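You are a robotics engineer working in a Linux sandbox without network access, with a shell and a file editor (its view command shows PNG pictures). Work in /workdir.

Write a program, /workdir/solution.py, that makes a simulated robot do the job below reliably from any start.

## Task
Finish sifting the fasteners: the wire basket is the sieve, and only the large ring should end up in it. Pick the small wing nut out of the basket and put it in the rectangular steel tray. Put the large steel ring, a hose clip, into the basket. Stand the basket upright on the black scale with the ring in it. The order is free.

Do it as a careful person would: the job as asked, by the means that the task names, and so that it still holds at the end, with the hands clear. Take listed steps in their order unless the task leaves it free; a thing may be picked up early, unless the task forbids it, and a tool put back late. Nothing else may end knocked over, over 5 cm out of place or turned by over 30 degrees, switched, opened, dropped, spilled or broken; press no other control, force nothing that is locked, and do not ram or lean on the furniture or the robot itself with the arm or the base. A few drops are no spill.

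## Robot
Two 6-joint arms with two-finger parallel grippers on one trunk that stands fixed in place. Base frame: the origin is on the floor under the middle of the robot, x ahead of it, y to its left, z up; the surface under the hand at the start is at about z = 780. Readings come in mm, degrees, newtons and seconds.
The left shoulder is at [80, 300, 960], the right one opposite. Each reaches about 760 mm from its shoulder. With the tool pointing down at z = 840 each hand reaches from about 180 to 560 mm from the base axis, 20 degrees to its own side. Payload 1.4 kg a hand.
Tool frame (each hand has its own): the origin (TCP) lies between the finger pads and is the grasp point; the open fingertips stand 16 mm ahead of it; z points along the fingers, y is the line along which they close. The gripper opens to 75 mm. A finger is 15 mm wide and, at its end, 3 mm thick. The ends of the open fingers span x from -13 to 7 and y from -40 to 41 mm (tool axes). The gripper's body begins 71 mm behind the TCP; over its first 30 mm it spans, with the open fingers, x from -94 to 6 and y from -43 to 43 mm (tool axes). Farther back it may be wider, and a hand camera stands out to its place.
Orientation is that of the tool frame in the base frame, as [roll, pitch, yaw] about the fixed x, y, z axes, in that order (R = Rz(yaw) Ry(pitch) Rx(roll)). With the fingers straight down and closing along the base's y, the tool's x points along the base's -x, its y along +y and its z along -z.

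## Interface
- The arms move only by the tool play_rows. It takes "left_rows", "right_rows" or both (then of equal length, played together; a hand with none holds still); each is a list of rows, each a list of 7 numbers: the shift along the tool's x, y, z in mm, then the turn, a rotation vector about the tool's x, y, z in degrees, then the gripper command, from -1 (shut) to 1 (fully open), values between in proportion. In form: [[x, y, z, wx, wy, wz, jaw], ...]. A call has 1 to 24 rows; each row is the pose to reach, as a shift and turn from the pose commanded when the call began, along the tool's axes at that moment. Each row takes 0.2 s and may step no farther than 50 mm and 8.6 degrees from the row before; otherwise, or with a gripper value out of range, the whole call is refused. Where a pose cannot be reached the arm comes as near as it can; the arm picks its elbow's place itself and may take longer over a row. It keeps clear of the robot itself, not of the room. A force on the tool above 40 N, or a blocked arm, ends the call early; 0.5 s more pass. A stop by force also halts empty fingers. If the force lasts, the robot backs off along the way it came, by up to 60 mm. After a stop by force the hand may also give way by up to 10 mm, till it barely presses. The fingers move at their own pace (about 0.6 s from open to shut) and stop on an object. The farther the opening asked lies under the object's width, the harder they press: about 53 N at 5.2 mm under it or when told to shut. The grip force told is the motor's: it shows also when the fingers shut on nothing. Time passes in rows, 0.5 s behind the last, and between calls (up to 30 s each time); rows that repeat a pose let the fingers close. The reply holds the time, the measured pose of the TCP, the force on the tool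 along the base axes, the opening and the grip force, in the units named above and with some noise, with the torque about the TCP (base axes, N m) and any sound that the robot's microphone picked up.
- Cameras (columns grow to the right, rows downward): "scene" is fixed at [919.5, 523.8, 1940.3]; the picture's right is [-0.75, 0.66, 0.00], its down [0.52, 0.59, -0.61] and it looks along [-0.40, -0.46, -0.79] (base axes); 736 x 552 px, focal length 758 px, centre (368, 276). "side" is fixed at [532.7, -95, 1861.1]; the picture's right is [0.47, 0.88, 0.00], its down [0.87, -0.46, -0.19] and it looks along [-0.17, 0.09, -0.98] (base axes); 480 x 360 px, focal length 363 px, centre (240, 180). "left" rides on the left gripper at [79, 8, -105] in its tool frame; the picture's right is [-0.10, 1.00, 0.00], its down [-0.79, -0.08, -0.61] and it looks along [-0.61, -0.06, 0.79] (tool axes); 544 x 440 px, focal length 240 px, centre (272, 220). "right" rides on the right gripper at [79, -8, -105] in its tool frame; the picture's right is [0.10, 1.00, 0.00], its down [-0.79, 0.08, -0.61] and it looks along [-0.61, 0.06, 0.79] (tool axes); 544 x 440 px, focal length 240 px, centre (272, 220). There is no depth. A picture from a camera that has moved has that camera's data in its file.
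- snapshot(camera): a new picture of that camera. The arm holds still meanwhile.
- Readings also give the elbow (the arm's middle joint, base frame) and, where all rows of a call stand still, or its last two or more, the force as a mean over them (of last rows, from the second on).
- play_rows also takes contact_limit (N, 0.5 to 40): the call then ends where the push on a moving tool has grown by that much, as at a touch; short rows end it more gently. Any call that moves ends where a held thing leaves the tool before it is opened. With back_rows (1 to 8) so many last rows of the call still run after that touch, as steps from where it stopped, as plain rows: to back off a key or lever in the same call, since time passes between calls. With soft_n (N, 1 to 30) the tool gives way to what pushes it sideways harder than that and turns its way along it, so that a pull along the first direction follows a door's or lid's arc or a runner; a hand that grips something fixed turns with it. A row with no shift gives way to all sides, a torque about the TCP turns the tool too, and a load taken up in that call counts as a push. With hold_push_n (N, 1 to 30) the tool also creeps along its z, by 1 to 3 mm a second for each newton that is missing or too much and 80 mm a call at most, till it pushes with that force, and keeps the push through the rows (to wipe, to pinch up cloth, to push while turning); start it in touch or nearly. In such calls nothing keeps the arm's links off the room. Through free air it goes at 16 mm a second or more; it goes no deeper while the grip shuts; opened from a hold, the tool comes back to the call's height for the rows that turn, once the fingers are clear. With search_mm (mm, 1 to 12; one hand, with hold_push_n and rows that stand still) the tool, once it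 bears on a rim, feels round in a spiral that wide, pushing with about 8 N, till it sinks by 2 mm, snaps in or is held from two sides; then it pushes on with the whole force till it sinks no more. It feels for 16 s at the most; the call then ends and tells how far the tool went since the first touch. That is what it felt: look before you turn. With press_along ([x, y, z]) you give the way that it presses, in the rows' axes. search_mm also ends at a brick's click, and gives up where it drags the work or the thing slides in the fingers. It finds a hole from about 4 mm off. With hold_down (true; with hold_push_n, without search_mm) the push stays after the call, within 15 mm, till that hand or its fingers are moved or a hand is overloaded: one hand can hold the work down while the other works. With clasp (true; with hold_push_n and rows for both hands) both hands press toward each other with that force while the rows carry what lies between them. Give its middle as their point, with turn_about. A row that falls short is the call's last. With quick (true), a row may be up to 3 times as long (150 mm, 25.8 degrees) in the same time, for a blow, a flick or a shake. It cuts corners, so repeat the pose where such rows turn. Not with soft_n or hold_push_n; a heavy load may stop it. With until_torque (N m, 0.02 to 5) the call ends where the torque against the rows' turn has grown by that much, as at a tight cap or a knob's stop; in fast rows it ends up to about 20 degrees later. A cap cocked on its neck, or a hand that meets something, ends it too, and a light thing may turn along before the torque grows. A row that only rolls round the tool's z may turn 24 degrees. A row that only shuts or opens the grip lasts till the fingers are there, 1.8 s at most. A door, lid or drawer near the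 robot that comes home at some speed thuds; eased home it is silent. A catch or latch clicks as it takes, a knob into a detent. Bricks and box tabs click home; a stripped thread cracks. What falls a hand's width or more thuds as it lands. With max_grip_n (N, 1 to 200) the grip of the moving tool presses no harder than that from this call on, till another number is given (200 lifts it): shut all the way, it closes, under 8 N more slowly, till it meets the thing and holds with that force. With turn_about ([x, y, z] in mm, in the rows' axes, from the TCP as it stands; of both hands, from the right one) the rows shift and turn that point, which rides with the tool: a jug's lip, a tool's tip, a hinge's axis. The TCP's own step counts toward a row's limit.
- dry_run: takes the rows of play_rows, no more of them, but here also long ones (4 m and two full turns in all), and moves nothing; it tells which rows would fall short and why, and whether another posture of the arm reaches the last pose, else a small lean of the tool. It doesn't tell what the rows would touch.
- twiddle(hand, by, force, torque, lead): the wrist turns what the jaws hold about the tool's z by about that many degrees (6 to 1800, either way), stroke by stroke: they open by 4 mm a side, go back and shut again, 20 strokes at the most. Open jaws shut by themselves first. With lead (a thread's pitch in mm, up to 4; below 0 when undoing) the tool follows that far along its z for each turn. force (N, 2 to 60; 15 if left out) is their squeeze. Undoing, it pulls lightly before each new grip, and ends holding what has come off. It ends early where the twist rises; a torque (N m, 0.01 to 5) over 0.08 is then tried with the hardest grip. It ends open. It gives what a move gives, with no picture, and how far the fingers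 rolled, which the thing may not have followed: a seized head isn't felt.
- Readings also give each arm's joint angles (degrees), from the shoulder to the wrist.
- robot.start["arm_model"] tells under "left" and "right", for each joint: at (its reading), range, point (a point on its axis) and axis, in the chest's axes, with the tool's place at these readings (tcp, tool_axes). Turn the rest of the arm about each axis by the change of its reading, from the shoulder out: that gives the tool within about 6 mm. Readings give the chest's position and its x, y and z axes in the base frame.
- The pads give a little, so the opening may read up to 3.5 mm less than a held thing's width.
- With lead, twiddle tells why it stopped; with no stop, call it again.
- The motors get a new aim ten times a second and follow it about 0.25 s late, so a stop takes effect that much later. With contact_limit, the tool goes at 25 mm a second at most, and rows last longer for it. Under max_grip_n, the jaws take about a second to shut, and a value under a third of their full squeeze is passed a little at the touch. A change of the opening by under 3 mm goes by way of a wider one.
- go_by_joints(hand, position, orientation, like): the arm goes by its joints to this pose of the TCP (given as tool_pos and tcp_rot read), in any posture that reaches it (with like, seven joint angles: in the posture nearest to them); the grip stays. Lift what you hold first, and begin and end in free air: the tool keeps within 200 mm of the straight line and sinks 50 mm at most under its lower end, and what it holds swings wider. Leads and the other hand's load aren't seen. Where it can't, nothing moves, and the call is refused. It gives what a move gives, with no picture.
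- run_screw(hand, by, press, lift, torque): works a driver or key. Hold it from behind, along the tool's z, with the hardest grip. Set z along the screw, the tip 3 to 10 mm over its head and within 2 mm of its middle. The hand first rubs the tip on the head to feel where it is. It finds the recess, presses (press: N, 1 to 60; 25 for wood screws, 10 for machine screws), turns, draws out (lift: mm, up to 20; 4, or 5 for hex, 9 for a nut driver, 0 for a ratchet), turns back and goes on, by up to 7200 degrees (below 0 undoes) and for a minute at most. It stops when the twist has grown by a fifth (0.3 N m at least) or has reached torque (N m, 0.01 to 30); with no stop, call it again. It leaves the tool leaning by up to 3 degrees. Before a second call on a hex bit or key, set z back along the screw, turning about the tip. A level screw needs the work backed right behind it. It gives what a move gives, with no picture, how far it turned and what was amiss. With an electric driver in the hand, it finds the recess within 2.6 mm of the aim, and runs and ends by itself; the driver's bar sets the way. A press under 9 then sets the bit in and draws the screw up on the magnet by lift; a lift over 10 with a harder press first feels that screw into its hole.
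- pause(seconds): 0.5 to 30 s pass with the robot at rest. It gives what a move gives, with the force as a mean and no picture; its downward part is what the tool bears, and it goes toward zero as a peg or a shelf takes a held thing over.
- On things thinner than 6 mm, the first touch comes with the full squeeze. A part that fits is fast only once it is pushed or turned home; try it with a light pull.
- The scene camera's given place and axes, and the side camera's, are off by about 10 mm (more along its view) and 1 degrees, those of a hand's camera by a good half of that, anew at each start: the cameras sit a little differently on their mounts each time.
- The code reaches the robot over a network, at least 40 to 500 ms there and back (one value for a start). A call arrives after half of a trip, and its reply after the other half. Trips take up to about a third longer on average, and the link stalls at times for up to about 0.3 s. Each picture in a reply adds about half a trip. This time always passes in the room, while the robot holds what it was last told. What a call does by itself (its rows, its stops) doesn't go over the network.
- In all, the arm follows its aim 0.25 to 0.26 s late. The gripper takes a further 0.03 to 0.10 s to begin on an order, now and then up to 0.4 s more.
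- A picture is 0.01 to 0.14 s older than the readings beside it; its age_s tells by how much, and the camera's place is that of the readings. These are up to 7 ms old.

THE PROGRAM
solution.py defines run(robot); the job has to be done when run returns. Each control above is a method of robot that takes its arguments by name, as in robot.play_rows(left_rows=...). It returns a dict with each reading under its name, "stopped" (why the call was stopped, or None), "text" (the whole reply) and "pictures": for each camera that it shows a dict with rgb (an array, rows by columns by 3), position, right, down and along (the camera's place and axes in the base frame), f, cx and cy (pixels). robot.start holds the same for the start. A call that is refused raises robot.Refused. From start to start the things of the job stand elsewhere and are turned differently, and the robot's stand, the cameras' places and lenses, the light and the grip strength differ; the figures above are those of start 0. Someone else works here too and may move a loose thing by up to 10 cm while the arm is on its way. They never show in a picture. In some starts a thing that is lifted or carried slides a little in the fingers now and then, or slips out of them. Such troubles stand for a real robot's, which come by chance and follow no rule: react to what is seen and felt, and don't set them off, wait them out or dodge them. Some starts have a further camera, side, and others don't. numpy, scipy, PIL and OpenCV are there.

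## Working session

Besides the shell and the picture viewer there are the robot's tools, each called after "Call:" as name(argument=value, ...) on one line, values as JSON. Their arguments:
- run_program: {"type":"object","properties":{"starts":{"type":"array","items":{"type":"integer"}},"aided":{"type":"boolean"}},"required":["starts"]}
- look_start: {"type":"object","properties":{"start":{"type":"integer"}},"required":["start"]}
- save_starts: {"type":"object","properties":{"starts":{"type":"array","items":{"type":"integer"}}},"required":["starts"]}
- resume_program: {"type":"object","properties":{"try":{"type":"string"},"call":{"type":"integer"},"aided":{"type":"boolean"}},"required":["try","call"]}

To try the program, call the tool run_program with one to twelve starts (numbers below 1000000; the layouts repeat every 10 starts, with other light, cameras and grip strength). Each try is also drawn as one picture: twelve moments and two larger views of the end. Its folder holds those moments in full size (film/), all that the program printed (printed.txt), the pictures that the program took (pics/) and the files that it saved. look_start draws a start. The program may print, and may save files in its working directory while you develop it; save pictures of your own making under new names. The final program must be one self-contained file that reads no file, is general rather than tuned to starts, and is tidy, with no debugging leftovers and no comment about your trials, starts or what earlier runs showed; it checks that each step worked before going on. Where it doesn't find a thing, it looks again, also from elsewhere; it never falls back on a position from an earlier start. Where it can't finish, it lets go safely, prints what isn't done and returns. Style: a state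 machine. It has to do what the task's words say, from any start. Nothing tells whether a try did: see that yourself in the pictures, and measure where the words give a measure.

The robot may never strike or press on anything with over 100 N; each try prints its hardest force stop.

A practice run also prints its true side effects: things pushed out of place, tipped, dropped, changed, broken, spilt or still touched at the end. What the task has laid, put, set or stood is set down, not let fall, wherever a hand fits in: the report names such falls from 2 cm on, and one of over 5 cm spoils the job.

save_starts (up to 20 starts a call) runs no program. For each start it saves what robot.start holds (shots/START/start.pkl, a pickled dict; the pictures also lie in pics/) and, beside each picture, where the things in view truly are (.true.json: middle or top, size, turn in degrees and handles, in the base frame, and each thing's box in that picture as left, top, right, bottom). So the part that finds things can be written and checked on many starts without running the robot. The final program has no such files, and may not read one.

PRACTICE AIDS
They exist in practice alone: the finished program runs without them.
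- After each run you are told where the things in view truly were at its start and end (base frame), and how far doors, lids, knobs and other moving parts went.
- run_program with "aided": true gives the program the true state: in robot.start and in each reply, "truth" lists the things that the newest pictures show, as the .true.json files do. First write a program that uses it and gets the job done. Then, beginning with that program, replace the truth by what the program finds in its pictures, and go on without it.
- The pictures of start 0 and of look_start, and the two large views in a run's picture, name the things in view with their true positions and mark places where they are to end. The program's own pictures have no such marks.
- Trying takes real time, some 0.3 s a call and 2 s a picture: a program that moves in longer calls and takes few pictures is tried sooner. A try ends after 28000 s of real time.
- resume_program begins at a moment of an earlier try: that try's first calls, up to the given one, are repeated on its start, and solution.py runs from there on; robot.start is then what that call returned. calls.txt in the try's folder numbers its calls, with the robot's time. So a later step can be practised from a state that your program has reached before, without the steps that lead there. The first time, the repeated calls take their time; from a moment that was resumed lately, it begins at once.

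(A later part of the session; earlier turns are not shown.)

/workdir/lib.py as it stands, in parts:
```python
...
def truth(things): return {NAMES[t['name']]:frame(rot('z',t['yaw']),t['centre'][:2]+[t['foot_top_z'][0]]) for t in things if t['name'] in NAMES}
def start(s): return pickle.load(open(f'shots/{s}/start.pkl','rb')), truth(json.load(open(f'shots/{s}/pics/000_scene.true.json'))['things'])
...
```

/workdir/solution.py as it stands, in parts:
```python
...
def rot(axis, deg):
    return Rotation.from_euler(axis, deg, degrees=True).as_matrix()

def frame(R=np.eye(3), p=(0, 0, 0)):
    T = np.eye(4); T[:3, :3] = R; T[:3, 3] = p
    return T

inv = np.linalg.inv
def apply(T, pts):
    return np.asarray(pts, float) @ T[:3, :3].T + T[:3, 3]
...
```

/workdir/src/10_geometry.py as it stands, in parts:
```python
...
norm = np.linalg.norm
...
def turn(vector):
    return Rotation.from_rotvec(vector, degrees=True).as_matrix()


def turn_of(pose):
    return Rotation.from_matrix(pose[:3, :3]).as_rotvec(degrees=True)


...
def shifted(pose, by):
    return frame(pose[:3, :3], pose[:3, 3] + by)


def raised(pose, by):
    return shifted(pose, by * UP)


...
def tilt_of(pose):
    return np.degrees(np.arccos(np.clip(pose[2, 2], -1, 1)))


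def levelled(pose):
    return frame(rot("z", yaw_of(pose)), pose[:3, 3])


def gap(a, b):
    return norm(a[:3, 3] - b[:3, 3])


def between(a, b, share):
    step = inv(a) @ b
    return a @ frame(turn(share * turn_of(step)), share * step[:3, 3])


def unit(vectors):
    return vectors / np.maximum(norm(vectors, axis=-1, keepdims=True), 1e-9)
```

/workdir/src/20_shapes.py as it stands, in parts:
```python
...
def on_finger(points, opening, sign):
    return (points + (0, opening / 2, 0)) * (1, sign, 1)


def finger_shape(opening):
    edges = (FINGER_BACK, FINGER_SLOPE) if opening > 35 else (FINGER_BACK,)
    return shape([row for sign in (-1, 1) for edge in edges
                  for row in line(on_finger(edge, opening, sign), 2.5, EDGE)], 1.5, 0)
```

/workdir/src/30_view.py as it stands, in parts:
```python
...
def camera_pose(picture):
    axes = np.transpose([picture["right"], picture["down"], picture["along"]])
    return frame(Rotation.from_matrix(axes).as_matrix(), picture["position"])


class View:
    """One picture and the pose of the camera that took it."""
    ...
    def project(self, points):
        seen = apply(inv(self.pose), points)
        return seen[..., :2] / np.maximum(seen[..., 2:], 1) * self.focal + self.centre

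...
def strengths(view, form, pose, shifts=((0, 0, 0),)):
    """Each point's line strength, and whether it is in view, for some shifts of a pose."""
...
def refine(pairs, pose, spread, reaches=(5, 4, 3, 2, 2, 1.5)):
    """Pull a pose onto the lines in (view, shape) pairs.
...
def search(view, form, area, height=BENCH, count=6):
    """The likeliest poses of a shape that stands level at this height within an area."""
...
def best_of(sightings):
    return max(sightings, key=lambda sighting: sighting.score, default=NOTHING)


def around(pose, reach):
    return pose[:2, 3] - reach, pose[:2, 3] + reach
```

View /workdir/view/a.png

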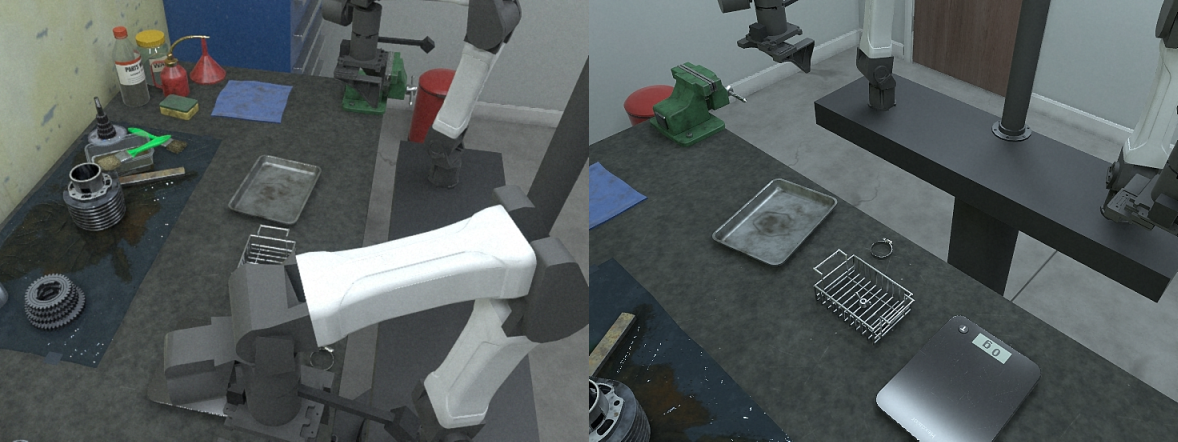

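```bash
cd /workdir; cat > src/50_arm.py <<'E'
# ---------------------------------------------------------------- arms

SIGN = {"left": 1, "right": -1}
UPPER_ARM, FOREARM, ELBOW_KINK, WRIST = 264.0, 252.25, 13.77, 74.1
WRIST_TO_TCP = np.array([44.1, 0, 166.2])
FULLY_OPEN = 75.0
TRAVEL_HEIGHT = BENCH + 125


class Setback(Exception):
    """A step did not work; the state machine looks again and retries."""


def shoulder(side):
    return np.array([60.0, 300 * SIGN[side], 960])


def nominal_mount(side):
    s = SIGN[side]
    return camera_pose({"right": (-0.0975 * s, 0.9952, 0), "down": (-0.787, -0.0771 * s, -0.6122),
                        "along": (-0.6093, -0.0596 * s, 0.7907), "position": (79, 7.8 * s, -104.7)})


def pointing_down(yaw, pitch=0, roll=0):
    """Tool axes; with pitch the fingers point away from the hand's camera."""
    return rot("ZYX", (yaw, 180 - pitch, roll))


def wrist_angles(azimuth, axes):
    m = rot("z", -azimuth) @ axes
    return np.degrees([np.arctan2(m[0, 2], m[2, 2]) % (2 * np.pi),
                       np.arcsin(np.clip(-m[1, 2], -1, 1)), np.arctan2(m[1, 0], m[1, 1])])


def joints_of(side, pose):
    """Azimuth, shoulder, elbow, and the hand's pitch, side tilt and roll."""
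    wrist = apply(pose, -WRIST_TO_TCP) - shoulder(side)
    azimuth = np.degrees(np.arctan2(wrist[1], wrist[0]))
    pitch, tilt, roll = wrist_angles(azimuth, pose[:3, :3])
    out = norm(wrist[:2]) - 20 - WRIST * np.sin(np.radians(pitch))
    up = wrist[2] - WRIST * np.cos(np.radians(pitch))
    cosine = (out ** 2 + up ** 2 - UPPER_ARM ** 2 - FOREARM ** 2) / (2 * UPPER_ARM * FOREARM)
    bend = np.arccos(np.clip(cosine, -1, 1))
    lean = np.arctan2(out, up) - np.arctan2(FOREARM * np.sin(bend), UPPER_ARM + FOREARM * np.cos(bend))
    return np.array([azimuth, np.degrees(lean), np.degrees(bend) + ELBOW_KINK, pitch, tilt, roll])


def hand_axes(joints):
    return rot("z", joints[0]) @ rot("YXZ", joints[3:])


class Arm:
    """One arm. Poses are true ones: the readings, corrected by what its camera has seen."""

    def __init__(self, robot, side):
        self.robot, self.side = robot, side
        self.note(robot.start)
        self.command = self.reading
        self.jaw = FULLY_OPEN
        self.wrist_error = np.zeros(6)
        self.height_error = 0.0
        self.mount = nominal_mount(side)
        self.calibrated = False
        self.parked = False

    def note(self, reply):
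        self.reading = frame(rot("xyz", reply[f"{self.side}_tcp_rot"]), reply[f"{self.side}_tool_pos"])
        self.opening = reply[f"{self.side}_opening"]
        self.upward_force = reply[f"{self.side}_force"][2]

    def corrected(self, pose, sign=1):
        axes = hand_axes(joints_of(self.side, pose) + sign * self.wrist_error)
        return frame(axes, pose[:3, 3] + sign * self.height_error * UP)

    def as_read(self, pose):
        guess = self.corrected(pose, -1)
        return guess @ inv(self.corrected(guess)) @ pose

    @property
    def pose(self):
        return self.corrected(self.reading)

    def learn(self, seen, known):
        """Correct the readings, given a thing's seen pose and its known axes and height."""
        joints, tool = joints_of(self.side, self.reading), self.pose
        fix = known[:3, :3] @ seen[:3, :3].T
        self.wrist_error[3:] = wrist_angles(joints[0], fix @ tool[:3, :3]) - joints[3:]
        self.height_error += known[2, 3] - tool[2, 3] - fix[2] @ (seen - tool)[:3, 3]

    def slack(self, pose):
        """Degrees left to the nearest joint limit at this pose."""
        _, lean, elbow, pitch, tilt, roll = joints_of(self.side, self.corrected(pose, -1))
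        return min(elbow - 24, 165 - elbow, 88 - abs(pitch - lean - elbow), 88 - abs(tilt),
                   118 - abs(roll))

    def within_reach(self, pose):
        """The pose, leaning outward if the arm needs that."""
        axis = unit(np.cross(pose[:3, 3] - shoulder(self.side), UP))
        for lean in range(0, 50, 2):
            leaning = frame(turn(lean * axis) @ pose[:3, :3], pose[:3, 3])
            if self.slack(leaning) > 1:
                return leaning
        return pose

    def play(self, commands, **options):
        """Run through commanded poses; False if the arm was stopped on the way."""
        while commands:
            part, commands = commands[:16], commands[16:]
            steps = [inv(self.command) @ pose for pose in part]
            rows = [[*map(float, (*step[:3, 3], *turn_of(step), 2 * self.jaw / FULLY_OPEN - 1))]
                    for step in steps]
            reply = self.robot.play_rows(**{f"{self.side}_rows": rows}, **options)
            self.note(reply)
            if reply["stopped"]:
                passed = [between(a, b, share) for a, b in zip([self.command] + part, part)
                          for share in np.linspace(0, 1, 21)]
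                self.command = min(passed, key=lambda pose: gap(pose, self.reading)
                                   + norm(turn_of(inv(pose) @ self.reading)))
                return False
            self.command = part[-1]
        return True

    def path(self, goals, step):
        """Commands along straight lines through some poses, with the wrist turning evenly."""
        here, commands = self.corrected(self.command), [self.command]
        for goal in goals:
            a, b = joints_of(self.side, here), joints_of(self.side, goal)
            count = int(max(gap(here, goal) / step, abs(b - a)[[0, 3, 4, 5]].max() / 6)) + 1
            for share in np.arange(1, count + 1) / count:
                origin = here[:3, 3] + share * (goal - here)[:3, 3]
                pose = self.as_read(self.within_reach(frame(hand_axes(a + share * (b - a)), origin)))
                pieces = int(norm(turn_of(inv(commands[-1]) @ pose)) / 7) + 1
                commands += [between(commands[-1], pose, (k + 1) / pieces) for k in range(pieces)]
            here = goal
        return commands[1:] + commands[-1:]

    def move(self, *goals, step=35):
        if not self.play(self.path(goals, step)):
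            raise Setback(f"the {self.side} arm was stopped on its way")

    def travel(self, goal, height=TRAVEL_HEIGHT, step=35):
        """Go up to a safe height, across, and down to the goal."""
        self.parked = False
        over = [raised(pose, height - pose[2, 3]) for pose in (self.corrected(self.command), goal)
                if pose[2, 3] < height - 3]
        self.move(*over, goal, step=step)

    def park(self):
        if not self.parked:
            self.travel(frame(pointing_down(0), (240, 400 * SIGN[self.side], 1010)))
            self.parked = True

    def nudge(self, goal, step=10, **options):
        """Shift the command by what the hand still lacks of the goal."""
        wanted = self.as_read(goal)
        target = frame(wanted[:3, :3], (self.command + wanted - self.reading)[:3, 3])
        count = int(max(gap(self.command, target) / step,
                        norm(turn_of(inv(self.command) @ target)) / 4)) + 1
        return self.play([between(self.command, target, min(k / count, 1))
                          for k in range(1, count + 2)], **options)

    def settle(self, goal, within=1.2, height_within=1.0):
        """Work off the sag and the friction; True if the hand got to the goal."""
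        for attempt in range(5):
            error = (goal - self.pose)[:3, 3]
            pressing = self.upward_force > 4 and error[2] < 0
            if pressing:
                error[2] = 0
            if norm(error[:2]) < within and abs(error[2]) < height_within:
                break
            self.nudge(frame(goal[:3, :3], self.pose[:3, 3] + error * (0.8 if attempt else 1)))
        return gap(self.pose, goal) < 4

    def lower(self, goal):
        """Sink to the goal, or until something bears the hand; returns the height left."""
        for _ in range(4):
            before = self.pose
            if self.nudge(goal, contact_limit=6) or gap(before, self.pose) < 2:
                break
        return self.pose[2, 3] - goal[2, 3]

    def rise(self, by):
        self.move(raised(self.corrected(self.command), by), step=14)

    def set_jaw(self, opening, **options):
        self.jaw = float(np.clip(opening, 0, FULLY_OPEN))
        self.play([self.command] * 3, **options)

    def picture(self):
        return self.robot.snapshot(camera=self.side)["pictures"][self.side]

    def view(self):
        """A picture from this hand, with the gripper masked out."""
        picture = self.picture()
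        self.reading = camera_pose(picture) @ inv(nominal_mount(self.side))
        view = View(picture, self.pose @ self.mount)
        mask_gripper(view, self.pose, self.opening)
        return view


E
cat > src/40_find.py <<'E'
# ---------------------------------------------------------------- finding things

FOUND = {"basket": 0.45, "tray": 0.42, "scale": 0.5, "ring": 0.5}


def mask_gripper(view, tool, opening):
    parts = [[(-45, -70, -62), (-45, 70, -62), (-45, 70, -125), (-45, -70, -125)],
             [(8, -22 - opening / 2, -60), (8, 42 - opening / 2, -60),
              (8, 42 - opening / 2, -95), (8, -22 - opening / 2, -95)]]
    for sign in (-1, 1):
        edge = np.vstack([[(-70, 0, -75)], FINGER_SLOPE[::-1], [(7, 0, 16.5)], FINGER_BACK,
                          [(8, 25, -56), (8, 25, -90)]])
        parts.append(on_finger(edge, opening, sign))
    for part in parts:
        cv2.fillPoly(view.clear, [view.project(apply(tool, part)).round().astype(np.int32)], 0)
    view.clear = cv2.erode(view.clear, np.ones((5, 5)))


def find_fingers(pictures, mount):
    """Where the open fingers truly are, in the tool frame that the camera's mount implies."""
    form = finger_shape(FULLY_OPEN)
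    views = [View(picture, mount) for picture in pictures]
    shifts = np.array(list(itertools.product(np.arange(-21, 22, 1.5), repeat=3)))
    scores = np.concatenate([
        sum(strengths(view, form._replace(width=2.2), frame(), part)[0].mean(0) for view in views)
        for part in np.array_split(shifts, 8)])
    return best_of(refine([(view, form) for view in views], frame(origin=shifts[k]),
                          (5, 5, 5, 0.5, 0.5, 0.5), (3, 2, 1.5, 1.5))
                   for k in np.argsort(-scores)[:4])


def grounded(view, pose, height):
    """The pose, slid along the line of sight to a known height and set level."""
    ray = (pose - view.pose)[:3, 3]
    return levelled(shifted(pose, ray * (height - pose[2, 3]) / ray[2]))


def fit(view, name, guesses, lean):
    """The best fit of a thing from some guesses, which may be tilted by about lean."""
    pairs, spread = [(view, SHAPES[name])], (8, 8, 6, lean, lean, 4)
    best = best_of(refine(pairs, guess, spread, reaches) for guess in guesses
                   for reaches in ((3, 2, 2, 1.5), (7, 5, 4, 3, 2, 1.5)))
    while name == "basket" and best.score:
        other = best_of(refine(pairs, best.pose @ frame(origin=(k * WIRE_PITCH, 0, 0)), spread)
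                        for k in (-1, 0, 1))
        if other.score < best.score + 0.01:
            break
        best = other
    return best


def find(view, name, area, lean=1.0, heights=(BENCH,)):
    guesses = [pose for height in heights for pose in search(view, SHAPES[name], area, height)]
    return fit(view, name, guesses, lean)


E
cat > src/60_plan.py <<'E'
# ---------------------------------------------------------------- planning

PAD = np.array([1.0, 0.0, 11.0])
Box = namedtuple("Box", "pose centre half")
ROBOT_BODY = [Box(frame(), (0, 0, 850), (195, 440, 50)), Box(frame(), (-20, 0, 1200), (70, 70, 350))]


def walls(pose, half, thickness, height):
    (a, b), t, h = half, thickness / 2, height / 2
    return [box for s in (-1, 1) for box in (Box(pose, (s * a, 0, h), (t, b + t, h)),
                                             Box(pose, (0, s * b, h), (a + t, t, h)))]


def boxes_of(name, pose):
    if name == "basket":
        return (walls(pose, BASKET_HALF, 3.5, BASKET_RIM + 2)
                + [Box(pose, (s * 77.5, 0, 56), (11, 32, 8)) for s in (-1, 1)])
    if name == "tray":
        return walls(pose, TRAY_HALF - 4, 8, TRAY_RIM) + walls(pose, TRAY_HALF - 10, 6, 12)
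    if name == "scale":
        return [Box(pose, (0, 0, 4), (*SCALE_HALF, 4)), Box(pose, (55, -86, 16), (12, 12, 8)),
                *walls(pose, SCALE_HALF - 1, 2, SCALE_TOP)]
    return []


def hand_points(opening):
    """Points on the fingers, the gripper's body and the camera, in the tool frame."""
    points = []
    for z in np.arange(16, -63, -4):
        back = np.interp(-z, (-16, 31, 50, 62), (-4, -50, -88, -94))
        thickness = np.interp(-z, (-16, 13, 47, 62), (2.5, 7, 22, 24))
        for x in np.linspace(back, 7, 2 + int((7 - back) / 12)):
            points += [(x, s * (opening / 2 + y), z) for s in (-1, 1) for y in (0, thickness)]
    points += itertools.product((-94, -60, -25, 7), (-45, -15, 15, 45), (-66, -100))
    points += itertools.product((60, 100), (-28, 28), (-88, -130))
    return np.array(points, float)


def clearance(points, boxes):
    least = np.inf
    for box in boxes:
        beyond = abs(apply(inv(box.pose), points) - box.centre) - box.half
        least = min(least, (norm(beyond.clip(0), axis=1) + beyond.max(1).clip(None, 0)).min())
    return least


def tip_height(pose, opening):
    return apply(pose, list(itertools.product((-4, 7), (-opening / 2, opening / 2), (16,))))[:, 2].min()


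def tips_at(axes, spot, opening):
    """The pose with the pads over a spot and the lowest fingertip at its height."""
    pose = frame(axes, spot - axes @ PAD)
    return raised(pose, spot[2] - tip_height(pose, opening))


Option = namedtuple("Option", "cost arm pose opening")


def choose(options, boxes, hover, room=8):
    """The cheapest option that is in reach and free, also on the way down from hover above it."""
    best, hands = None, {}
    for option in sorted(options, key=lambda option: option.cost):
        if best and option.cost >= best.cost:
            break
        slack = min(option.arm.slack(option.pose), option.arm.slack(raised(option.pose, hover)))
        if slack < 4:
            continue
        if option.opening not in hands:
            hands[option.opening] = hand_points(option.opening)
        points = apply(option.pose, hands[option.opening])
        free = clearance(np.vstack([points + z * UP for z in (0, 15, 30, 45)]), boxes)
        cost = option.cost + 1.5 * max(0, 14 - slack) + 5 * max(0, room - free)
        if free > 0.5 and (best is None or cost < best.cost):
            best = option._replace(cost=cost)
    if best is None:
        raise Setback("no free pose of the hand is in reach")
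    return best


def postures(yaws, pitches=range(-10, 51, 5), rolls=(0, -6, 6, -12, 12, -20, 20, -30, 30)):
    """Tool axes with their costs: a slight pitch and level fingers are best."""
    for yaw, pitch, roll in itertools.product(yaws, pitches, rolls):
        yield 0.5 * abs(pitch - 12) + 1.5 * abs(roll), pointing_down(yaw, pitch, roll)


def viewpoint(arm, spot, distance, yaw=0):
    """A pose from which the hand's camera looks down on a spot, clear of the fingers."""
    in_view = apply(arm.mount, distance * unit(np.array([0, -0.42, 1])))
    options = []
    for swing, pitch, roll in itertools.product((0, -20, 20, -45, 45, -70, 70), range(-10, 60, 6),
                                                (0, -10, 10, -20, 20)):
        axes = pointing_down(yaw + swing, pitch, roll)
        pose = frame(axes, spot - axes @ in_view)
        pose = raised(pose, max(0, BENCH + 110 - pose[2, 3]))
        options.append(Option(np.hypot(pitch + 10, roll) + 0.3 * abs(swing), arm, pose, FULLY_OPEN))
    return choose(options, ROBOT_BODY, 0, 20).pose


E
cat > dev_log.py <<'E'
# ---- development logging
import pickle as _pk
np.set_printoptions(suppress=True, linewidth=170, precision=1)
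_LOG = []
class _Spy:
    def __init__(s, robot): s.r = robot; s.start = robot.start; s.Refused = robot.Refused; s.truth = {}; s.n = 0; s.t = 0; s.keep(robot.start)
    def keep(s, reply):
        for t in reply.get('truth') or []: s.truth[t['name']] = t
        s.t = reply.get('time_s', s.t)
    def __getattr__(s, name):
        def call(**k):
            reply = getattr(s.r, name)(**k); s.n += 1; s.keep(reply)
            if reply['stopped']: print(f'  [{s.n}] STOP', reply['stopped'][:130])
            return reply
        return call
_view = Arm.view
def _logged_view(self):
    v = _view(self)
    _LOG.append(dict(n=self.robot.n, side=self.side, png=cv2.imencode('.png', v.rgb.astype(np.uint8))[1], pose=v.pose, f=v.focal, tool=self.pose, opening=self.opening, truth=dict(self.robot.truth), tag=getattr(self.robot, 'tag', None) if 'tag' in self.robot.__dict__ else None))
    return v
Arm.view = _logged_view
def _save(): _pk.dump(_LOG, open('views.pkl', 'wb'))
E
cat > probe3.py <<'E'
def run(robot):
    robot = _Spy(robot)
    try: main(robot)
    finally: _save()
def main(robot):
    rng = np.random.default_rng(int(robot.start['pictures']['scene']['f'] * 10))
    def tp(n): t = robot.truth[n]; return frame(rot('z', t['yaw']), t['centre'][:2] + [t['foot_top_z'][0]])
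    arms = {s: Arm(robot, s) for s in SIGN}; a = arms['right']
    f = find_fingers([robot.start['pictures']['right']], a.mount); a.mount = inv(f.pose) @ a.mount
    arms['left'].park()
    B = tp('wire basket'); a.travel(viewpoint(a, B[:3, 3] + 25 * UP, 270))
    for _ in range(2):
        s = find(a.view(), 'basket', around(B, 100), 4); B = tp('wire basket'); print('basket', s.score, (s.pose - B)[:3, 3], turn_of(s.pose @ inv(B))); a.learn(s.pose, B)
    off = (s.pose - B)[:3, 3]
    for where, h in (('basket', 45), ('table', 70), ('tray', 0), ('tray', 60), ('table', 50), ('basket', 60), ('basket', 25), ('table', 80), (None, 0)):
        t = robot.truth['wing nut']; c = np.array(t['centre'])
        for d, yaw in ((260, 0), (200, 20), (200, 80)):
            robot.tag = 'nut'; a.travel(viewpoint(a, c, d, yaw)); v = a.view()
        t = robot.truth['wing nut']; c = np.array(t['centre']); print('nut', {k: t[k] for k in t if k not in ('name', 'box')})
        if where is None: break
        B = tp('wire basket'); inb = (abs(apply(inv(B), c)[:2]) < BASKET_HALF).all(); intray = (abs(apply(inv(tp('drain tray')), c)[:2]) < TRAY_HALF).all()
        boxes = ROBOT_BODY + boxes_of('basket', B) + boxes_of('tray', tp('drain tray'))
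        spot = np.r_[c[:2], BENCH + (9 if inb else 3 if intray else 1)]; op = 30 if t['tilt'] < 20 else 38
        try: o = choose([Option(k, a, tips_at(R, spot, op), op) for k, R in postures([t['yaw'], t['yaw'] + 180])], boxes, 70)
        except Setback as e: print(e); break
        a.jaw = op; a.travel(raised(shifted(o.pose, off), 70)); robot.tag = 'hover'; v = a.view()
        if inb:
            s = fit(v, 'basket', [shifted(B, off)], 1); off = (s.pose - B)[:3, 3]; print(' hover basket', round(s.score, 2), off, turn_of(s.pose @ inv(B)))
        G = shifted(o.pose, off); a.settle(raised(G, 60), 2, 9); left = a.lower(G); ok = a.settle(G); robot.tag = 'down'; a.view()
        a.set_jaw(0); print(' grasp cost', round(o.cost), 'tilt', round(180 - tilt_of(G)), 'left', round(left, 1), ok, (a.pose - G)[:3, 3], a.upward_force, 'opening', a.opening)
        try:
            a.rise(70); robot.tag = 'held'; a.view(); print(' held', a.opening, robot.truth['wing nut']['centre'], robot.truth['wing nut']['tilt'])
            Y = tp('drain tray')
            if where == 'basket': goal = apply(B, [rng.uniform(-20, 20), rng.uniform(-10, 10), 9 + h]); yaw = 90 + rng.uniform(-40, 20)
            elif where == 'tray': goal = apply(Y, [rng.uniform(-30, 30), rng.uniform(-20, 20), 3.5 + h]); yaw = rng.uniform(-40, 80)
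            else: goal = B[:3, 3] + [-120, 50 + rng.uniform(-10, 10), h]; yaw = rng.uniform(40, 110)
            P = tips_at(pointing_down(yaw, 180 - tilt_of(G) + (rng.uniform(-15, 15) if h else 0), rng.uniform(-15, 15) if h > 30 else 0), goal + off, 12)
            a.travel(raised(P, 25)); a.lower(P); a.settle(P)
        except Setback as e: print(e)
        a.set_jaw(32); a.rise(50); a.jaw = 75; robot.tag = 'after'; a.view()
E
cat src/[1-6]*.py dev_log.py probe3.py > solution.py; python3 -c "import solution"
```

```text
(no output)
```

Call:
run_program(starts=[4], aided=true)

```text
start 4: the program ran to its end; ended at 156 s after 99 calls; force stops 1, the hardest at 40 N; side effects: basket was dropped, not set down; picture: runs/007_start4/film.png
truly, at the start (base frame, mm): wing nut middle [450.0, -50.0, 798.0], turned -90.0 degrees; drain tray middle [493.0, -321.0, 791.0], turned 62.0 degrees; hose clip middle [294.0, 144.0, 786.0], turned -154.0 degrees; wire basket middle [450.0, -50.0, 811.0], turned -90.0 degrees; parts scale pan top [488.0, 170.0, 798.0], turned -90.0 degrees; parts scale tare button middle [384.0, 115.0, 799.0], slid to -0.0 (shut 0.0, open 2.0); parts scale middle [470.0, 170.0, 789.0], turned -90.0 degrees; sooty piston middle [695.0, 400.0, 819.0], turned -50.0 degrees
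truly, at the end (base frame, mm): wing nut middle [415.0, -321.0, 798.0], turned -132.0 degrees; drain tray middle [473.0, -285.0, 791.0], turned 60.0 degrees; hose clip middle [294.0, 144.0, 786.0], turned -154.0 degrees; wire basket middle [461.0, -342.0, 827.0], turned 139.0 degrees; parts scale pan top [495.0, 179.0, 798.0], turned -95.0 degrees; parts scale tare button middle [387.0, 133.0, 799.0], slid to -0.0 (shut 0.0, open 2.0); parts scale middle [477.0, 180.0, 789.0], turned -95.0 degrees; rusty flat bar middle [818.0, -291.0, 785.0], turned -152.0 degrees; pale bristled brush middle [843.0, -324.0, 841.0], turned 54.0 degrees
truly, parts that move: parts scale tare button slides from 0 (shut) to 2 (open) mm: -0 at the start, -0 to -0 on the way, -0 at the end
basket 0.7616542907370457 [1.6 9.  1.7] [  0.7  -3.5 178.1]
basket 0.7630661919482947 [-56.9 -77.4   0. ] [ -0.1  -0.  180. ]
nut {'centre': [450.0, -50.0, 798.0], 'size': [38.0, 12.0, 19.0], 'yaw': -90.0, 'tilt': 0, 'foot_top_z': [788.0, 807.0]}
 hover basket 0.09 [-55.7 -80.9   1.2] [-0.1  0.2  2.1]
  [14] STOP stopped in row 5 (right hand): the force on the tool changed by as much as was asked; the commanded pose now lies on the row's lin
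  [15] STOP stopped in row 2 (right hand): the force on the tool changed by as much as was asked; the commanded pose now lies on the row's lin
 grasp cost 1 tilt 10 left 25.1 False [ 7.6 -1.6 20. ] 8.0 opening 0.0
 held 0.0 [450.0, -55.0, 796.0] 28
nut {'centre': [450.0, -55.0, 796.0], 'size': [38.0, 12.0, 19.0], 'yaw': -90.0, 'tilt': 28, 'foot_top_z': [779.0, 814.0]}
 hover basket 0.17 [-49.8 -35.7  -4.4] [ 0.8 -0.8 -0.1]
 grasp cost 1 tilt 10 left 4.0 True [-0.3  0.1  2.1] 4.4 opening 3.4
 held 3.4 [430.0, -67.0, 835.0] 18
nut {'centre': [347.0, -19.0, 794.0], 'size': [38.0, 12.0, 19.0], 'yaw': -48.0, 'tilt': 75, 'foot_top_z': [779.0, 808.0]}
 hover basket 0.21 [-50. -28. -17.] [ 8.  -1.8  1.3]
  [69] STOP stopped in row 2 (right hand): the force on the tool changed by as much as was asked; the commanded pose now lies on the row's lin
  [70] STOP stopped in row 2 (right hand): the force on the tool changed by as much as was asked; the commanded pose now lies on the row's lin
  [71] STOP stopped in row 8 (right hand): the force on the tool passed its limit at 40 N (the readings are from after the stop); the commande
 grasp cost 1 tilt 10 left 71.5 False [14.5 17.7 18.4] 9.0 opening 25.8
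 held 20.4 [332.0, -34.0, 819.0] 49
  [82] STOP stopped in row 2 (right hand): the force on the tool changed by as much as was asked; the commanded pose now lies on the row's lin
  [83] STOP stopped in row 2 (right hand): the force on the tool changed by as much as was asked; the commanded pose now lies on the row's lin
  [84] STOP stopped in row 2 (right hand): the force on the tool changed by as much as was asked; the commanded pose now lies on the row's lin
nut {'centre': [415.0, -321.0, 798.0], 'size': [38.0, 12.0, 19.0], 'yaw': -132.0, 'tilt': 75, 'foot_top_z': [788.0, 808.0]}
no free pose of the hand is in reach
```

```bash
cd /workdir; python3 - <<'E'
s=open('src/10_geometry.py').read()
s=s.replace('def gap(a, b):','''def facing_like(pose, other):
    """Of the two poses of a thing with like ends, the one that is turned like the other."""
    return pose if pose[:3, 0] @ other[:3, 0] >= 0 else pose @ frame(rot("z", 180))


def gap(a, b):''')
open('src/10_geometry.py','w').write(s)
s=open('probe3.py').read()
s=s.replace("4); B = tp('wire basket');","4); B = facing_like(tp('wire basket'), s.pose);")
s=s.replace("s = fit(v, 'basket', [shifted(B, off)], 1); off = (s.pose - B)[:3, 3];","B = tp('wire basket'); s = fit(v, 'basket', [shifted(B, off)], 1)\n            if s.score < .4 or norm(np.array(robot.truth['wing nut']['centre']) - c) > 2: continue\n            off = (s.pose - B)[:3, 3];")
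s=s.replace("print('nut', {k: t[k] for k in t if k not in ('name', 'box')})","print('nut', t['centre'], t['yaw'], t['tilt'], t['foot_top_z'])")
open('probe3.py','w').write(s)
E
sed -i "s/reply\['stopped'\]\[:130\]/reply['stopped'][11:80]/" dev_log.py
cat src/[1-6]*.py dev_log.py probe3.py > solution.py; python3 -c "import solution"
```

```text
(no output)
```

Call:
run_program(starts=[4,12], aided=true)

```text
start 4: the program ran to its end; ended at 243 s after 155 calls; force stops 0; side effects: wing nut was let fall 5 cm into its place; picture: runs/008_start4/film.png
truly, at the start (base frame, mm): wing nut middle [450.0, -50.0, 798.0], turned -90.0 degrees; drain tray middle [493.0, -321.0, 791.0], turned 62.0 degrees; hose clip middle [294.0, 144.0, 786.0], turned -154.0 degrees; wire basket middle [450.0, -50.0, 811.0], turned -90.0 degrees; parts scale pan top [488.0, 170.0, 798.0], turned -90.0 degrees; parts scale tare button middle [384.0, 115.0, 799.0], slid to -0.0 (shut 0.0, open 2.0); parts scale middle [470.0, 170.0, 789.0], turned -90.0 degrees; sooty piston middle [695.0, 400.0, 819.0], turned -50.0 degrees
truly, at the end (base frame, mm): wing nut middle [453.0, 56.0, 786.0], turned 157.0 degrees; drain tray middle [493.0, -321.0, 791.0], turned 62.0 degrees; hose clip middle [294.0, 144.0, 786.0], turned -154.0 degrees; wire basket middle [450.0, -50.0, 811.0], turned -90.0 degrees; parts scale pan top [488.0, 170.0, 798.0], turned -90.0 degrees; parts scale tare button middle [383.0, 116.0, 799.0], slid to -0.0 (shut 0.0, open 2.0); parts scale middle [470.0, 170.0, 789.0], turned -90.0 degrees; smallest gear middle [830.0, 106.0, 825.0], turned -62.0 degrees; small gear middle [830.0, 106.0, 812.0], turned -85.0 degrees; largest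 gear middle [825.0, 110.0, 786.0], turned -80.0 degrees; large gear middle [831.0, 109.0, 799.0], turned -40.0 degrees; sooty piston middle [695.0, 400.0, 819.0], turned -50.0 degrees
truly, parts that move: parts scale tare button slides from 0 (shut) to 2 (open) mm: -0 at the start, -0 to -0 on the way, -0 at the end; top spares chest drawer slides from 0 (shut) to 315 (open) mm: 0 at the start, 0 to 0 on the way, 0 at the end
basket 0.7657519699636032 [1.7 9.  1.7] [ 2.2  0.5 -1.9]
basket 0.7651589657747925 [ 1.8  2.6 -0. ] [0. 0. 0.]
nut [450.0, -50.0, 798.0] -90.0 0 [788.0, 807.0]
 hover basket 0.89 [-0.9  2.5 -0.4] [0.4 0.  0.2]
 grasp cost 1 tilt 10 left 3.0 True [-4.1 -0.3 -0.1] 4.1 opening 11.5
 held 11.5 [440.0, -55.0, 847.0] 1
nut [447.0, -18.0, 794.0] -162.0 43 [778.0, 810.0]
 hover basket 0.82 [1.9 3.1 2.4] [ 0.4 -0.2 -0.2]
 grasp cost 24 tilt 28 left 0.7 True [-1.1 -2.3 -2.2] 0.0 opening 11.5
 held 11.5 [442.0, -25.0, 856.0] 25
nut [426.0, 66.0, 786.0] 115.0 90 [780.0, 792.0]
  [71] STOP row 1 (right hand): the force on the tool changed by as much as was a
  [72] STOP row 1 (right hand): the force on the tool changed by as much as was a
  [73] STOP row 1 (right hand): the force on the tool changed by as much as was a
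 grasp cost 10 tilt 12 left 45.8 False [-2.3 -4.6  1.3] 2.1 opening 0.0
 held 0.0 [443.0, 71.0, 785.0] 114
nut [443.0, 71.0, 785.0] 116.0 114 [776.0, 795.0]
  [99] STOP row 1 (right hand): the force on the tool changed by as much as was a
 grasp cost 22 tilt 13 left 62.2 False [3.5 0.4 6.2] 4.2 opening 0.0
 held 0.0 [467.0, 78.0, 786.0] 90
nut [467.0, 78.0, 786.0] 147.0 90 [780.0, 792.0]
  [126] STOP row 2 (right hand): the force on the tool changed by as much as was a
  [127] STOP row 1 (right hand): the force on the tool changed by as much as was a
 grasp cost 28 tilt 50 left 57.6 False [-1.9 -0.6  6.3] 4.3 opening 0.0
 held 0.0 [453.0, 56.0, 786.0] 90
nut [453.0, 56.0, 786.0] 157.0 90 [780.0, 792.0]
no free pose of the hand is in reach

start 12: the program ran to its end; ended at 208 s after 142 calls; force stops 1, the hardest at 40 N; side effects: none; picture: runs/008_start12/film.png
truly, at the start (base frame, mm): wing nut middle [400.0, 0.0, 798.0], turned -90.0 degrees; drain tray middle [333.0, -258.0, 791.0], turned -103.0 degrees; hose clip middle [255.0, -47.0, 786.0], turned -2.0 degrees; wire basket middle [400.0, 0.0, 811.0], turned -90.0 degrees; parts scale pan top [438.0, 220.0, 798.0], turned -90.0 degrees; parts scale tare button middle [334.0, 165.0, 799.0], slid to -0.0 (shut 0.0, open 2.0); parts scale middle [420.0, 220.0, 789.0], turned -90.0 degrees; rusty flat bar middle [768.0, -240.0, 785.0], turned -152.0 degrees; rag middle [608.0, -652.0, 783.0], its own corners [[497.0, -552.0, 783.0], [506.0, -756.0, 783.0], [711.0, -748.0, 783.0], [703.0, -544.0, 784.0]], 100% lying open
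truly, at the end (base frame, mm): wing nut middle [358.0, -238.0, 798.0], turned -132.0 degrees; drain tray middle [333.0, -258.0, 791.0], turned -103.0 degrees; hose clip middle [255.0, -47.0, 786.0], turned -2.0 degrees; wire basket middle [340.0, -200.0, 830.0], turned -132.0 degrees; parts scale pan top [438.0, 220.0, 798.0], turned -90.0 degrees; parts scale tare button middle [334.0, 165.0, 799.0], slid to -0.0 (shut 0.0, open 2.0); parts scale middle [420.0, 220.0, 789.0], turned -90.0 degrees; rusty flat bar middle [768.0, -240.0, 785.0], turned -152.0 degrees; sooty piston middle [645.0, 450.0, 819.0], turned -50.0 degrees
truly, parts that move: parts scale tare button slides from 0 (shut) to 2 (open) mm: -0 at the start, -0 to -0 on the way, -0 at the end
basket 0.8342552852440533 [-7.2  0.7 -2.4] [0.4 2.1 1.2]
basket 0.8344309196186678 [-0.1 -0.9 -0.1] [-0. -0. -0.]
nut [400.0, 0.0, 798.0] -90.0 0 [788.0, 807.0]
 hover basket 0.86 [ 0.9 -2.6  0.5] [-0.  -0.3  0. ]
  [14] STOP row 2 (right hand): the force on the tool changed by as much as was a
  [15] STOP row 1 (right hand): the force on the tool changed by as much as was a
 grasp cost 1 tilt 10 left 57.7 True [-0.  -0.9 -0.7] 1.6 opening 11.5
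 held 11.5 [397.0, -3.0, 853.0] 2
nut [435.0, -19.0, 791.0] -98.0 156 [778.0, 804.0]
 hover basket 0.85 [ 0.8 -3.   0.3] [-0.1 -0.4  0.1]
  [40] STOP row 4 (right hand): the force on the tool changed by as much as was a
  [41] STOP row 1 (right hand): the force on the tool changed by as much as was a
  [42] STOP row 1 (right hand): the force on the tool changed by as much as was a
 grasp cost 30 tilt 10 left 45.0 True [ 1.8 -1.  -1.2] 2.6 opening 11.9
 held 11.5 [430.0, -26.0, 835.0] 177
  [50] STOP row 3 (right hand): the force on the tool changed by as much as was a
nut [272.0, 51.0, 792.0] -87.0 172 [782.0, 803.0]
 hover basket 0.8 [ 4.2 -4.   6.2] [ 0.1 -5.9  0.3]
 grasp cost 1 tilt 10 left 3.5 True [-1.5 -0.9 -1.1] 0.4 opening 11.9
 held 11.9 [272.0, 46.0, 846.0] 178
  [81] STOP row 2 (right hand): the force on the tool changed by as much as was a
  [82] STOP row 2 (right hand): the force on the tool changed by as much as was a
  [88] STOP row 1 (right hand): the force on the tool passed its limit at 40 N (t
nut [358.0, -238.0, 798.0] -132.0 168 [785.0, 811.0]
nut [358.0, -238.0, 798.0] -132.0 168 [785.0, 811.0]
nut [358.0, -238.0, 798.0] -132.0 168 [785.0, 811.0]
nut [358.0, -238.0, 798.0] -132.0 168 [785.0, 811.0]
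nut [358.0, -238.0, 798.0] -132.0 168 [785.0, 811.0]
nut [358.0, -238.0, 798.0] -132.0 168 [785.0, 811.0]
```

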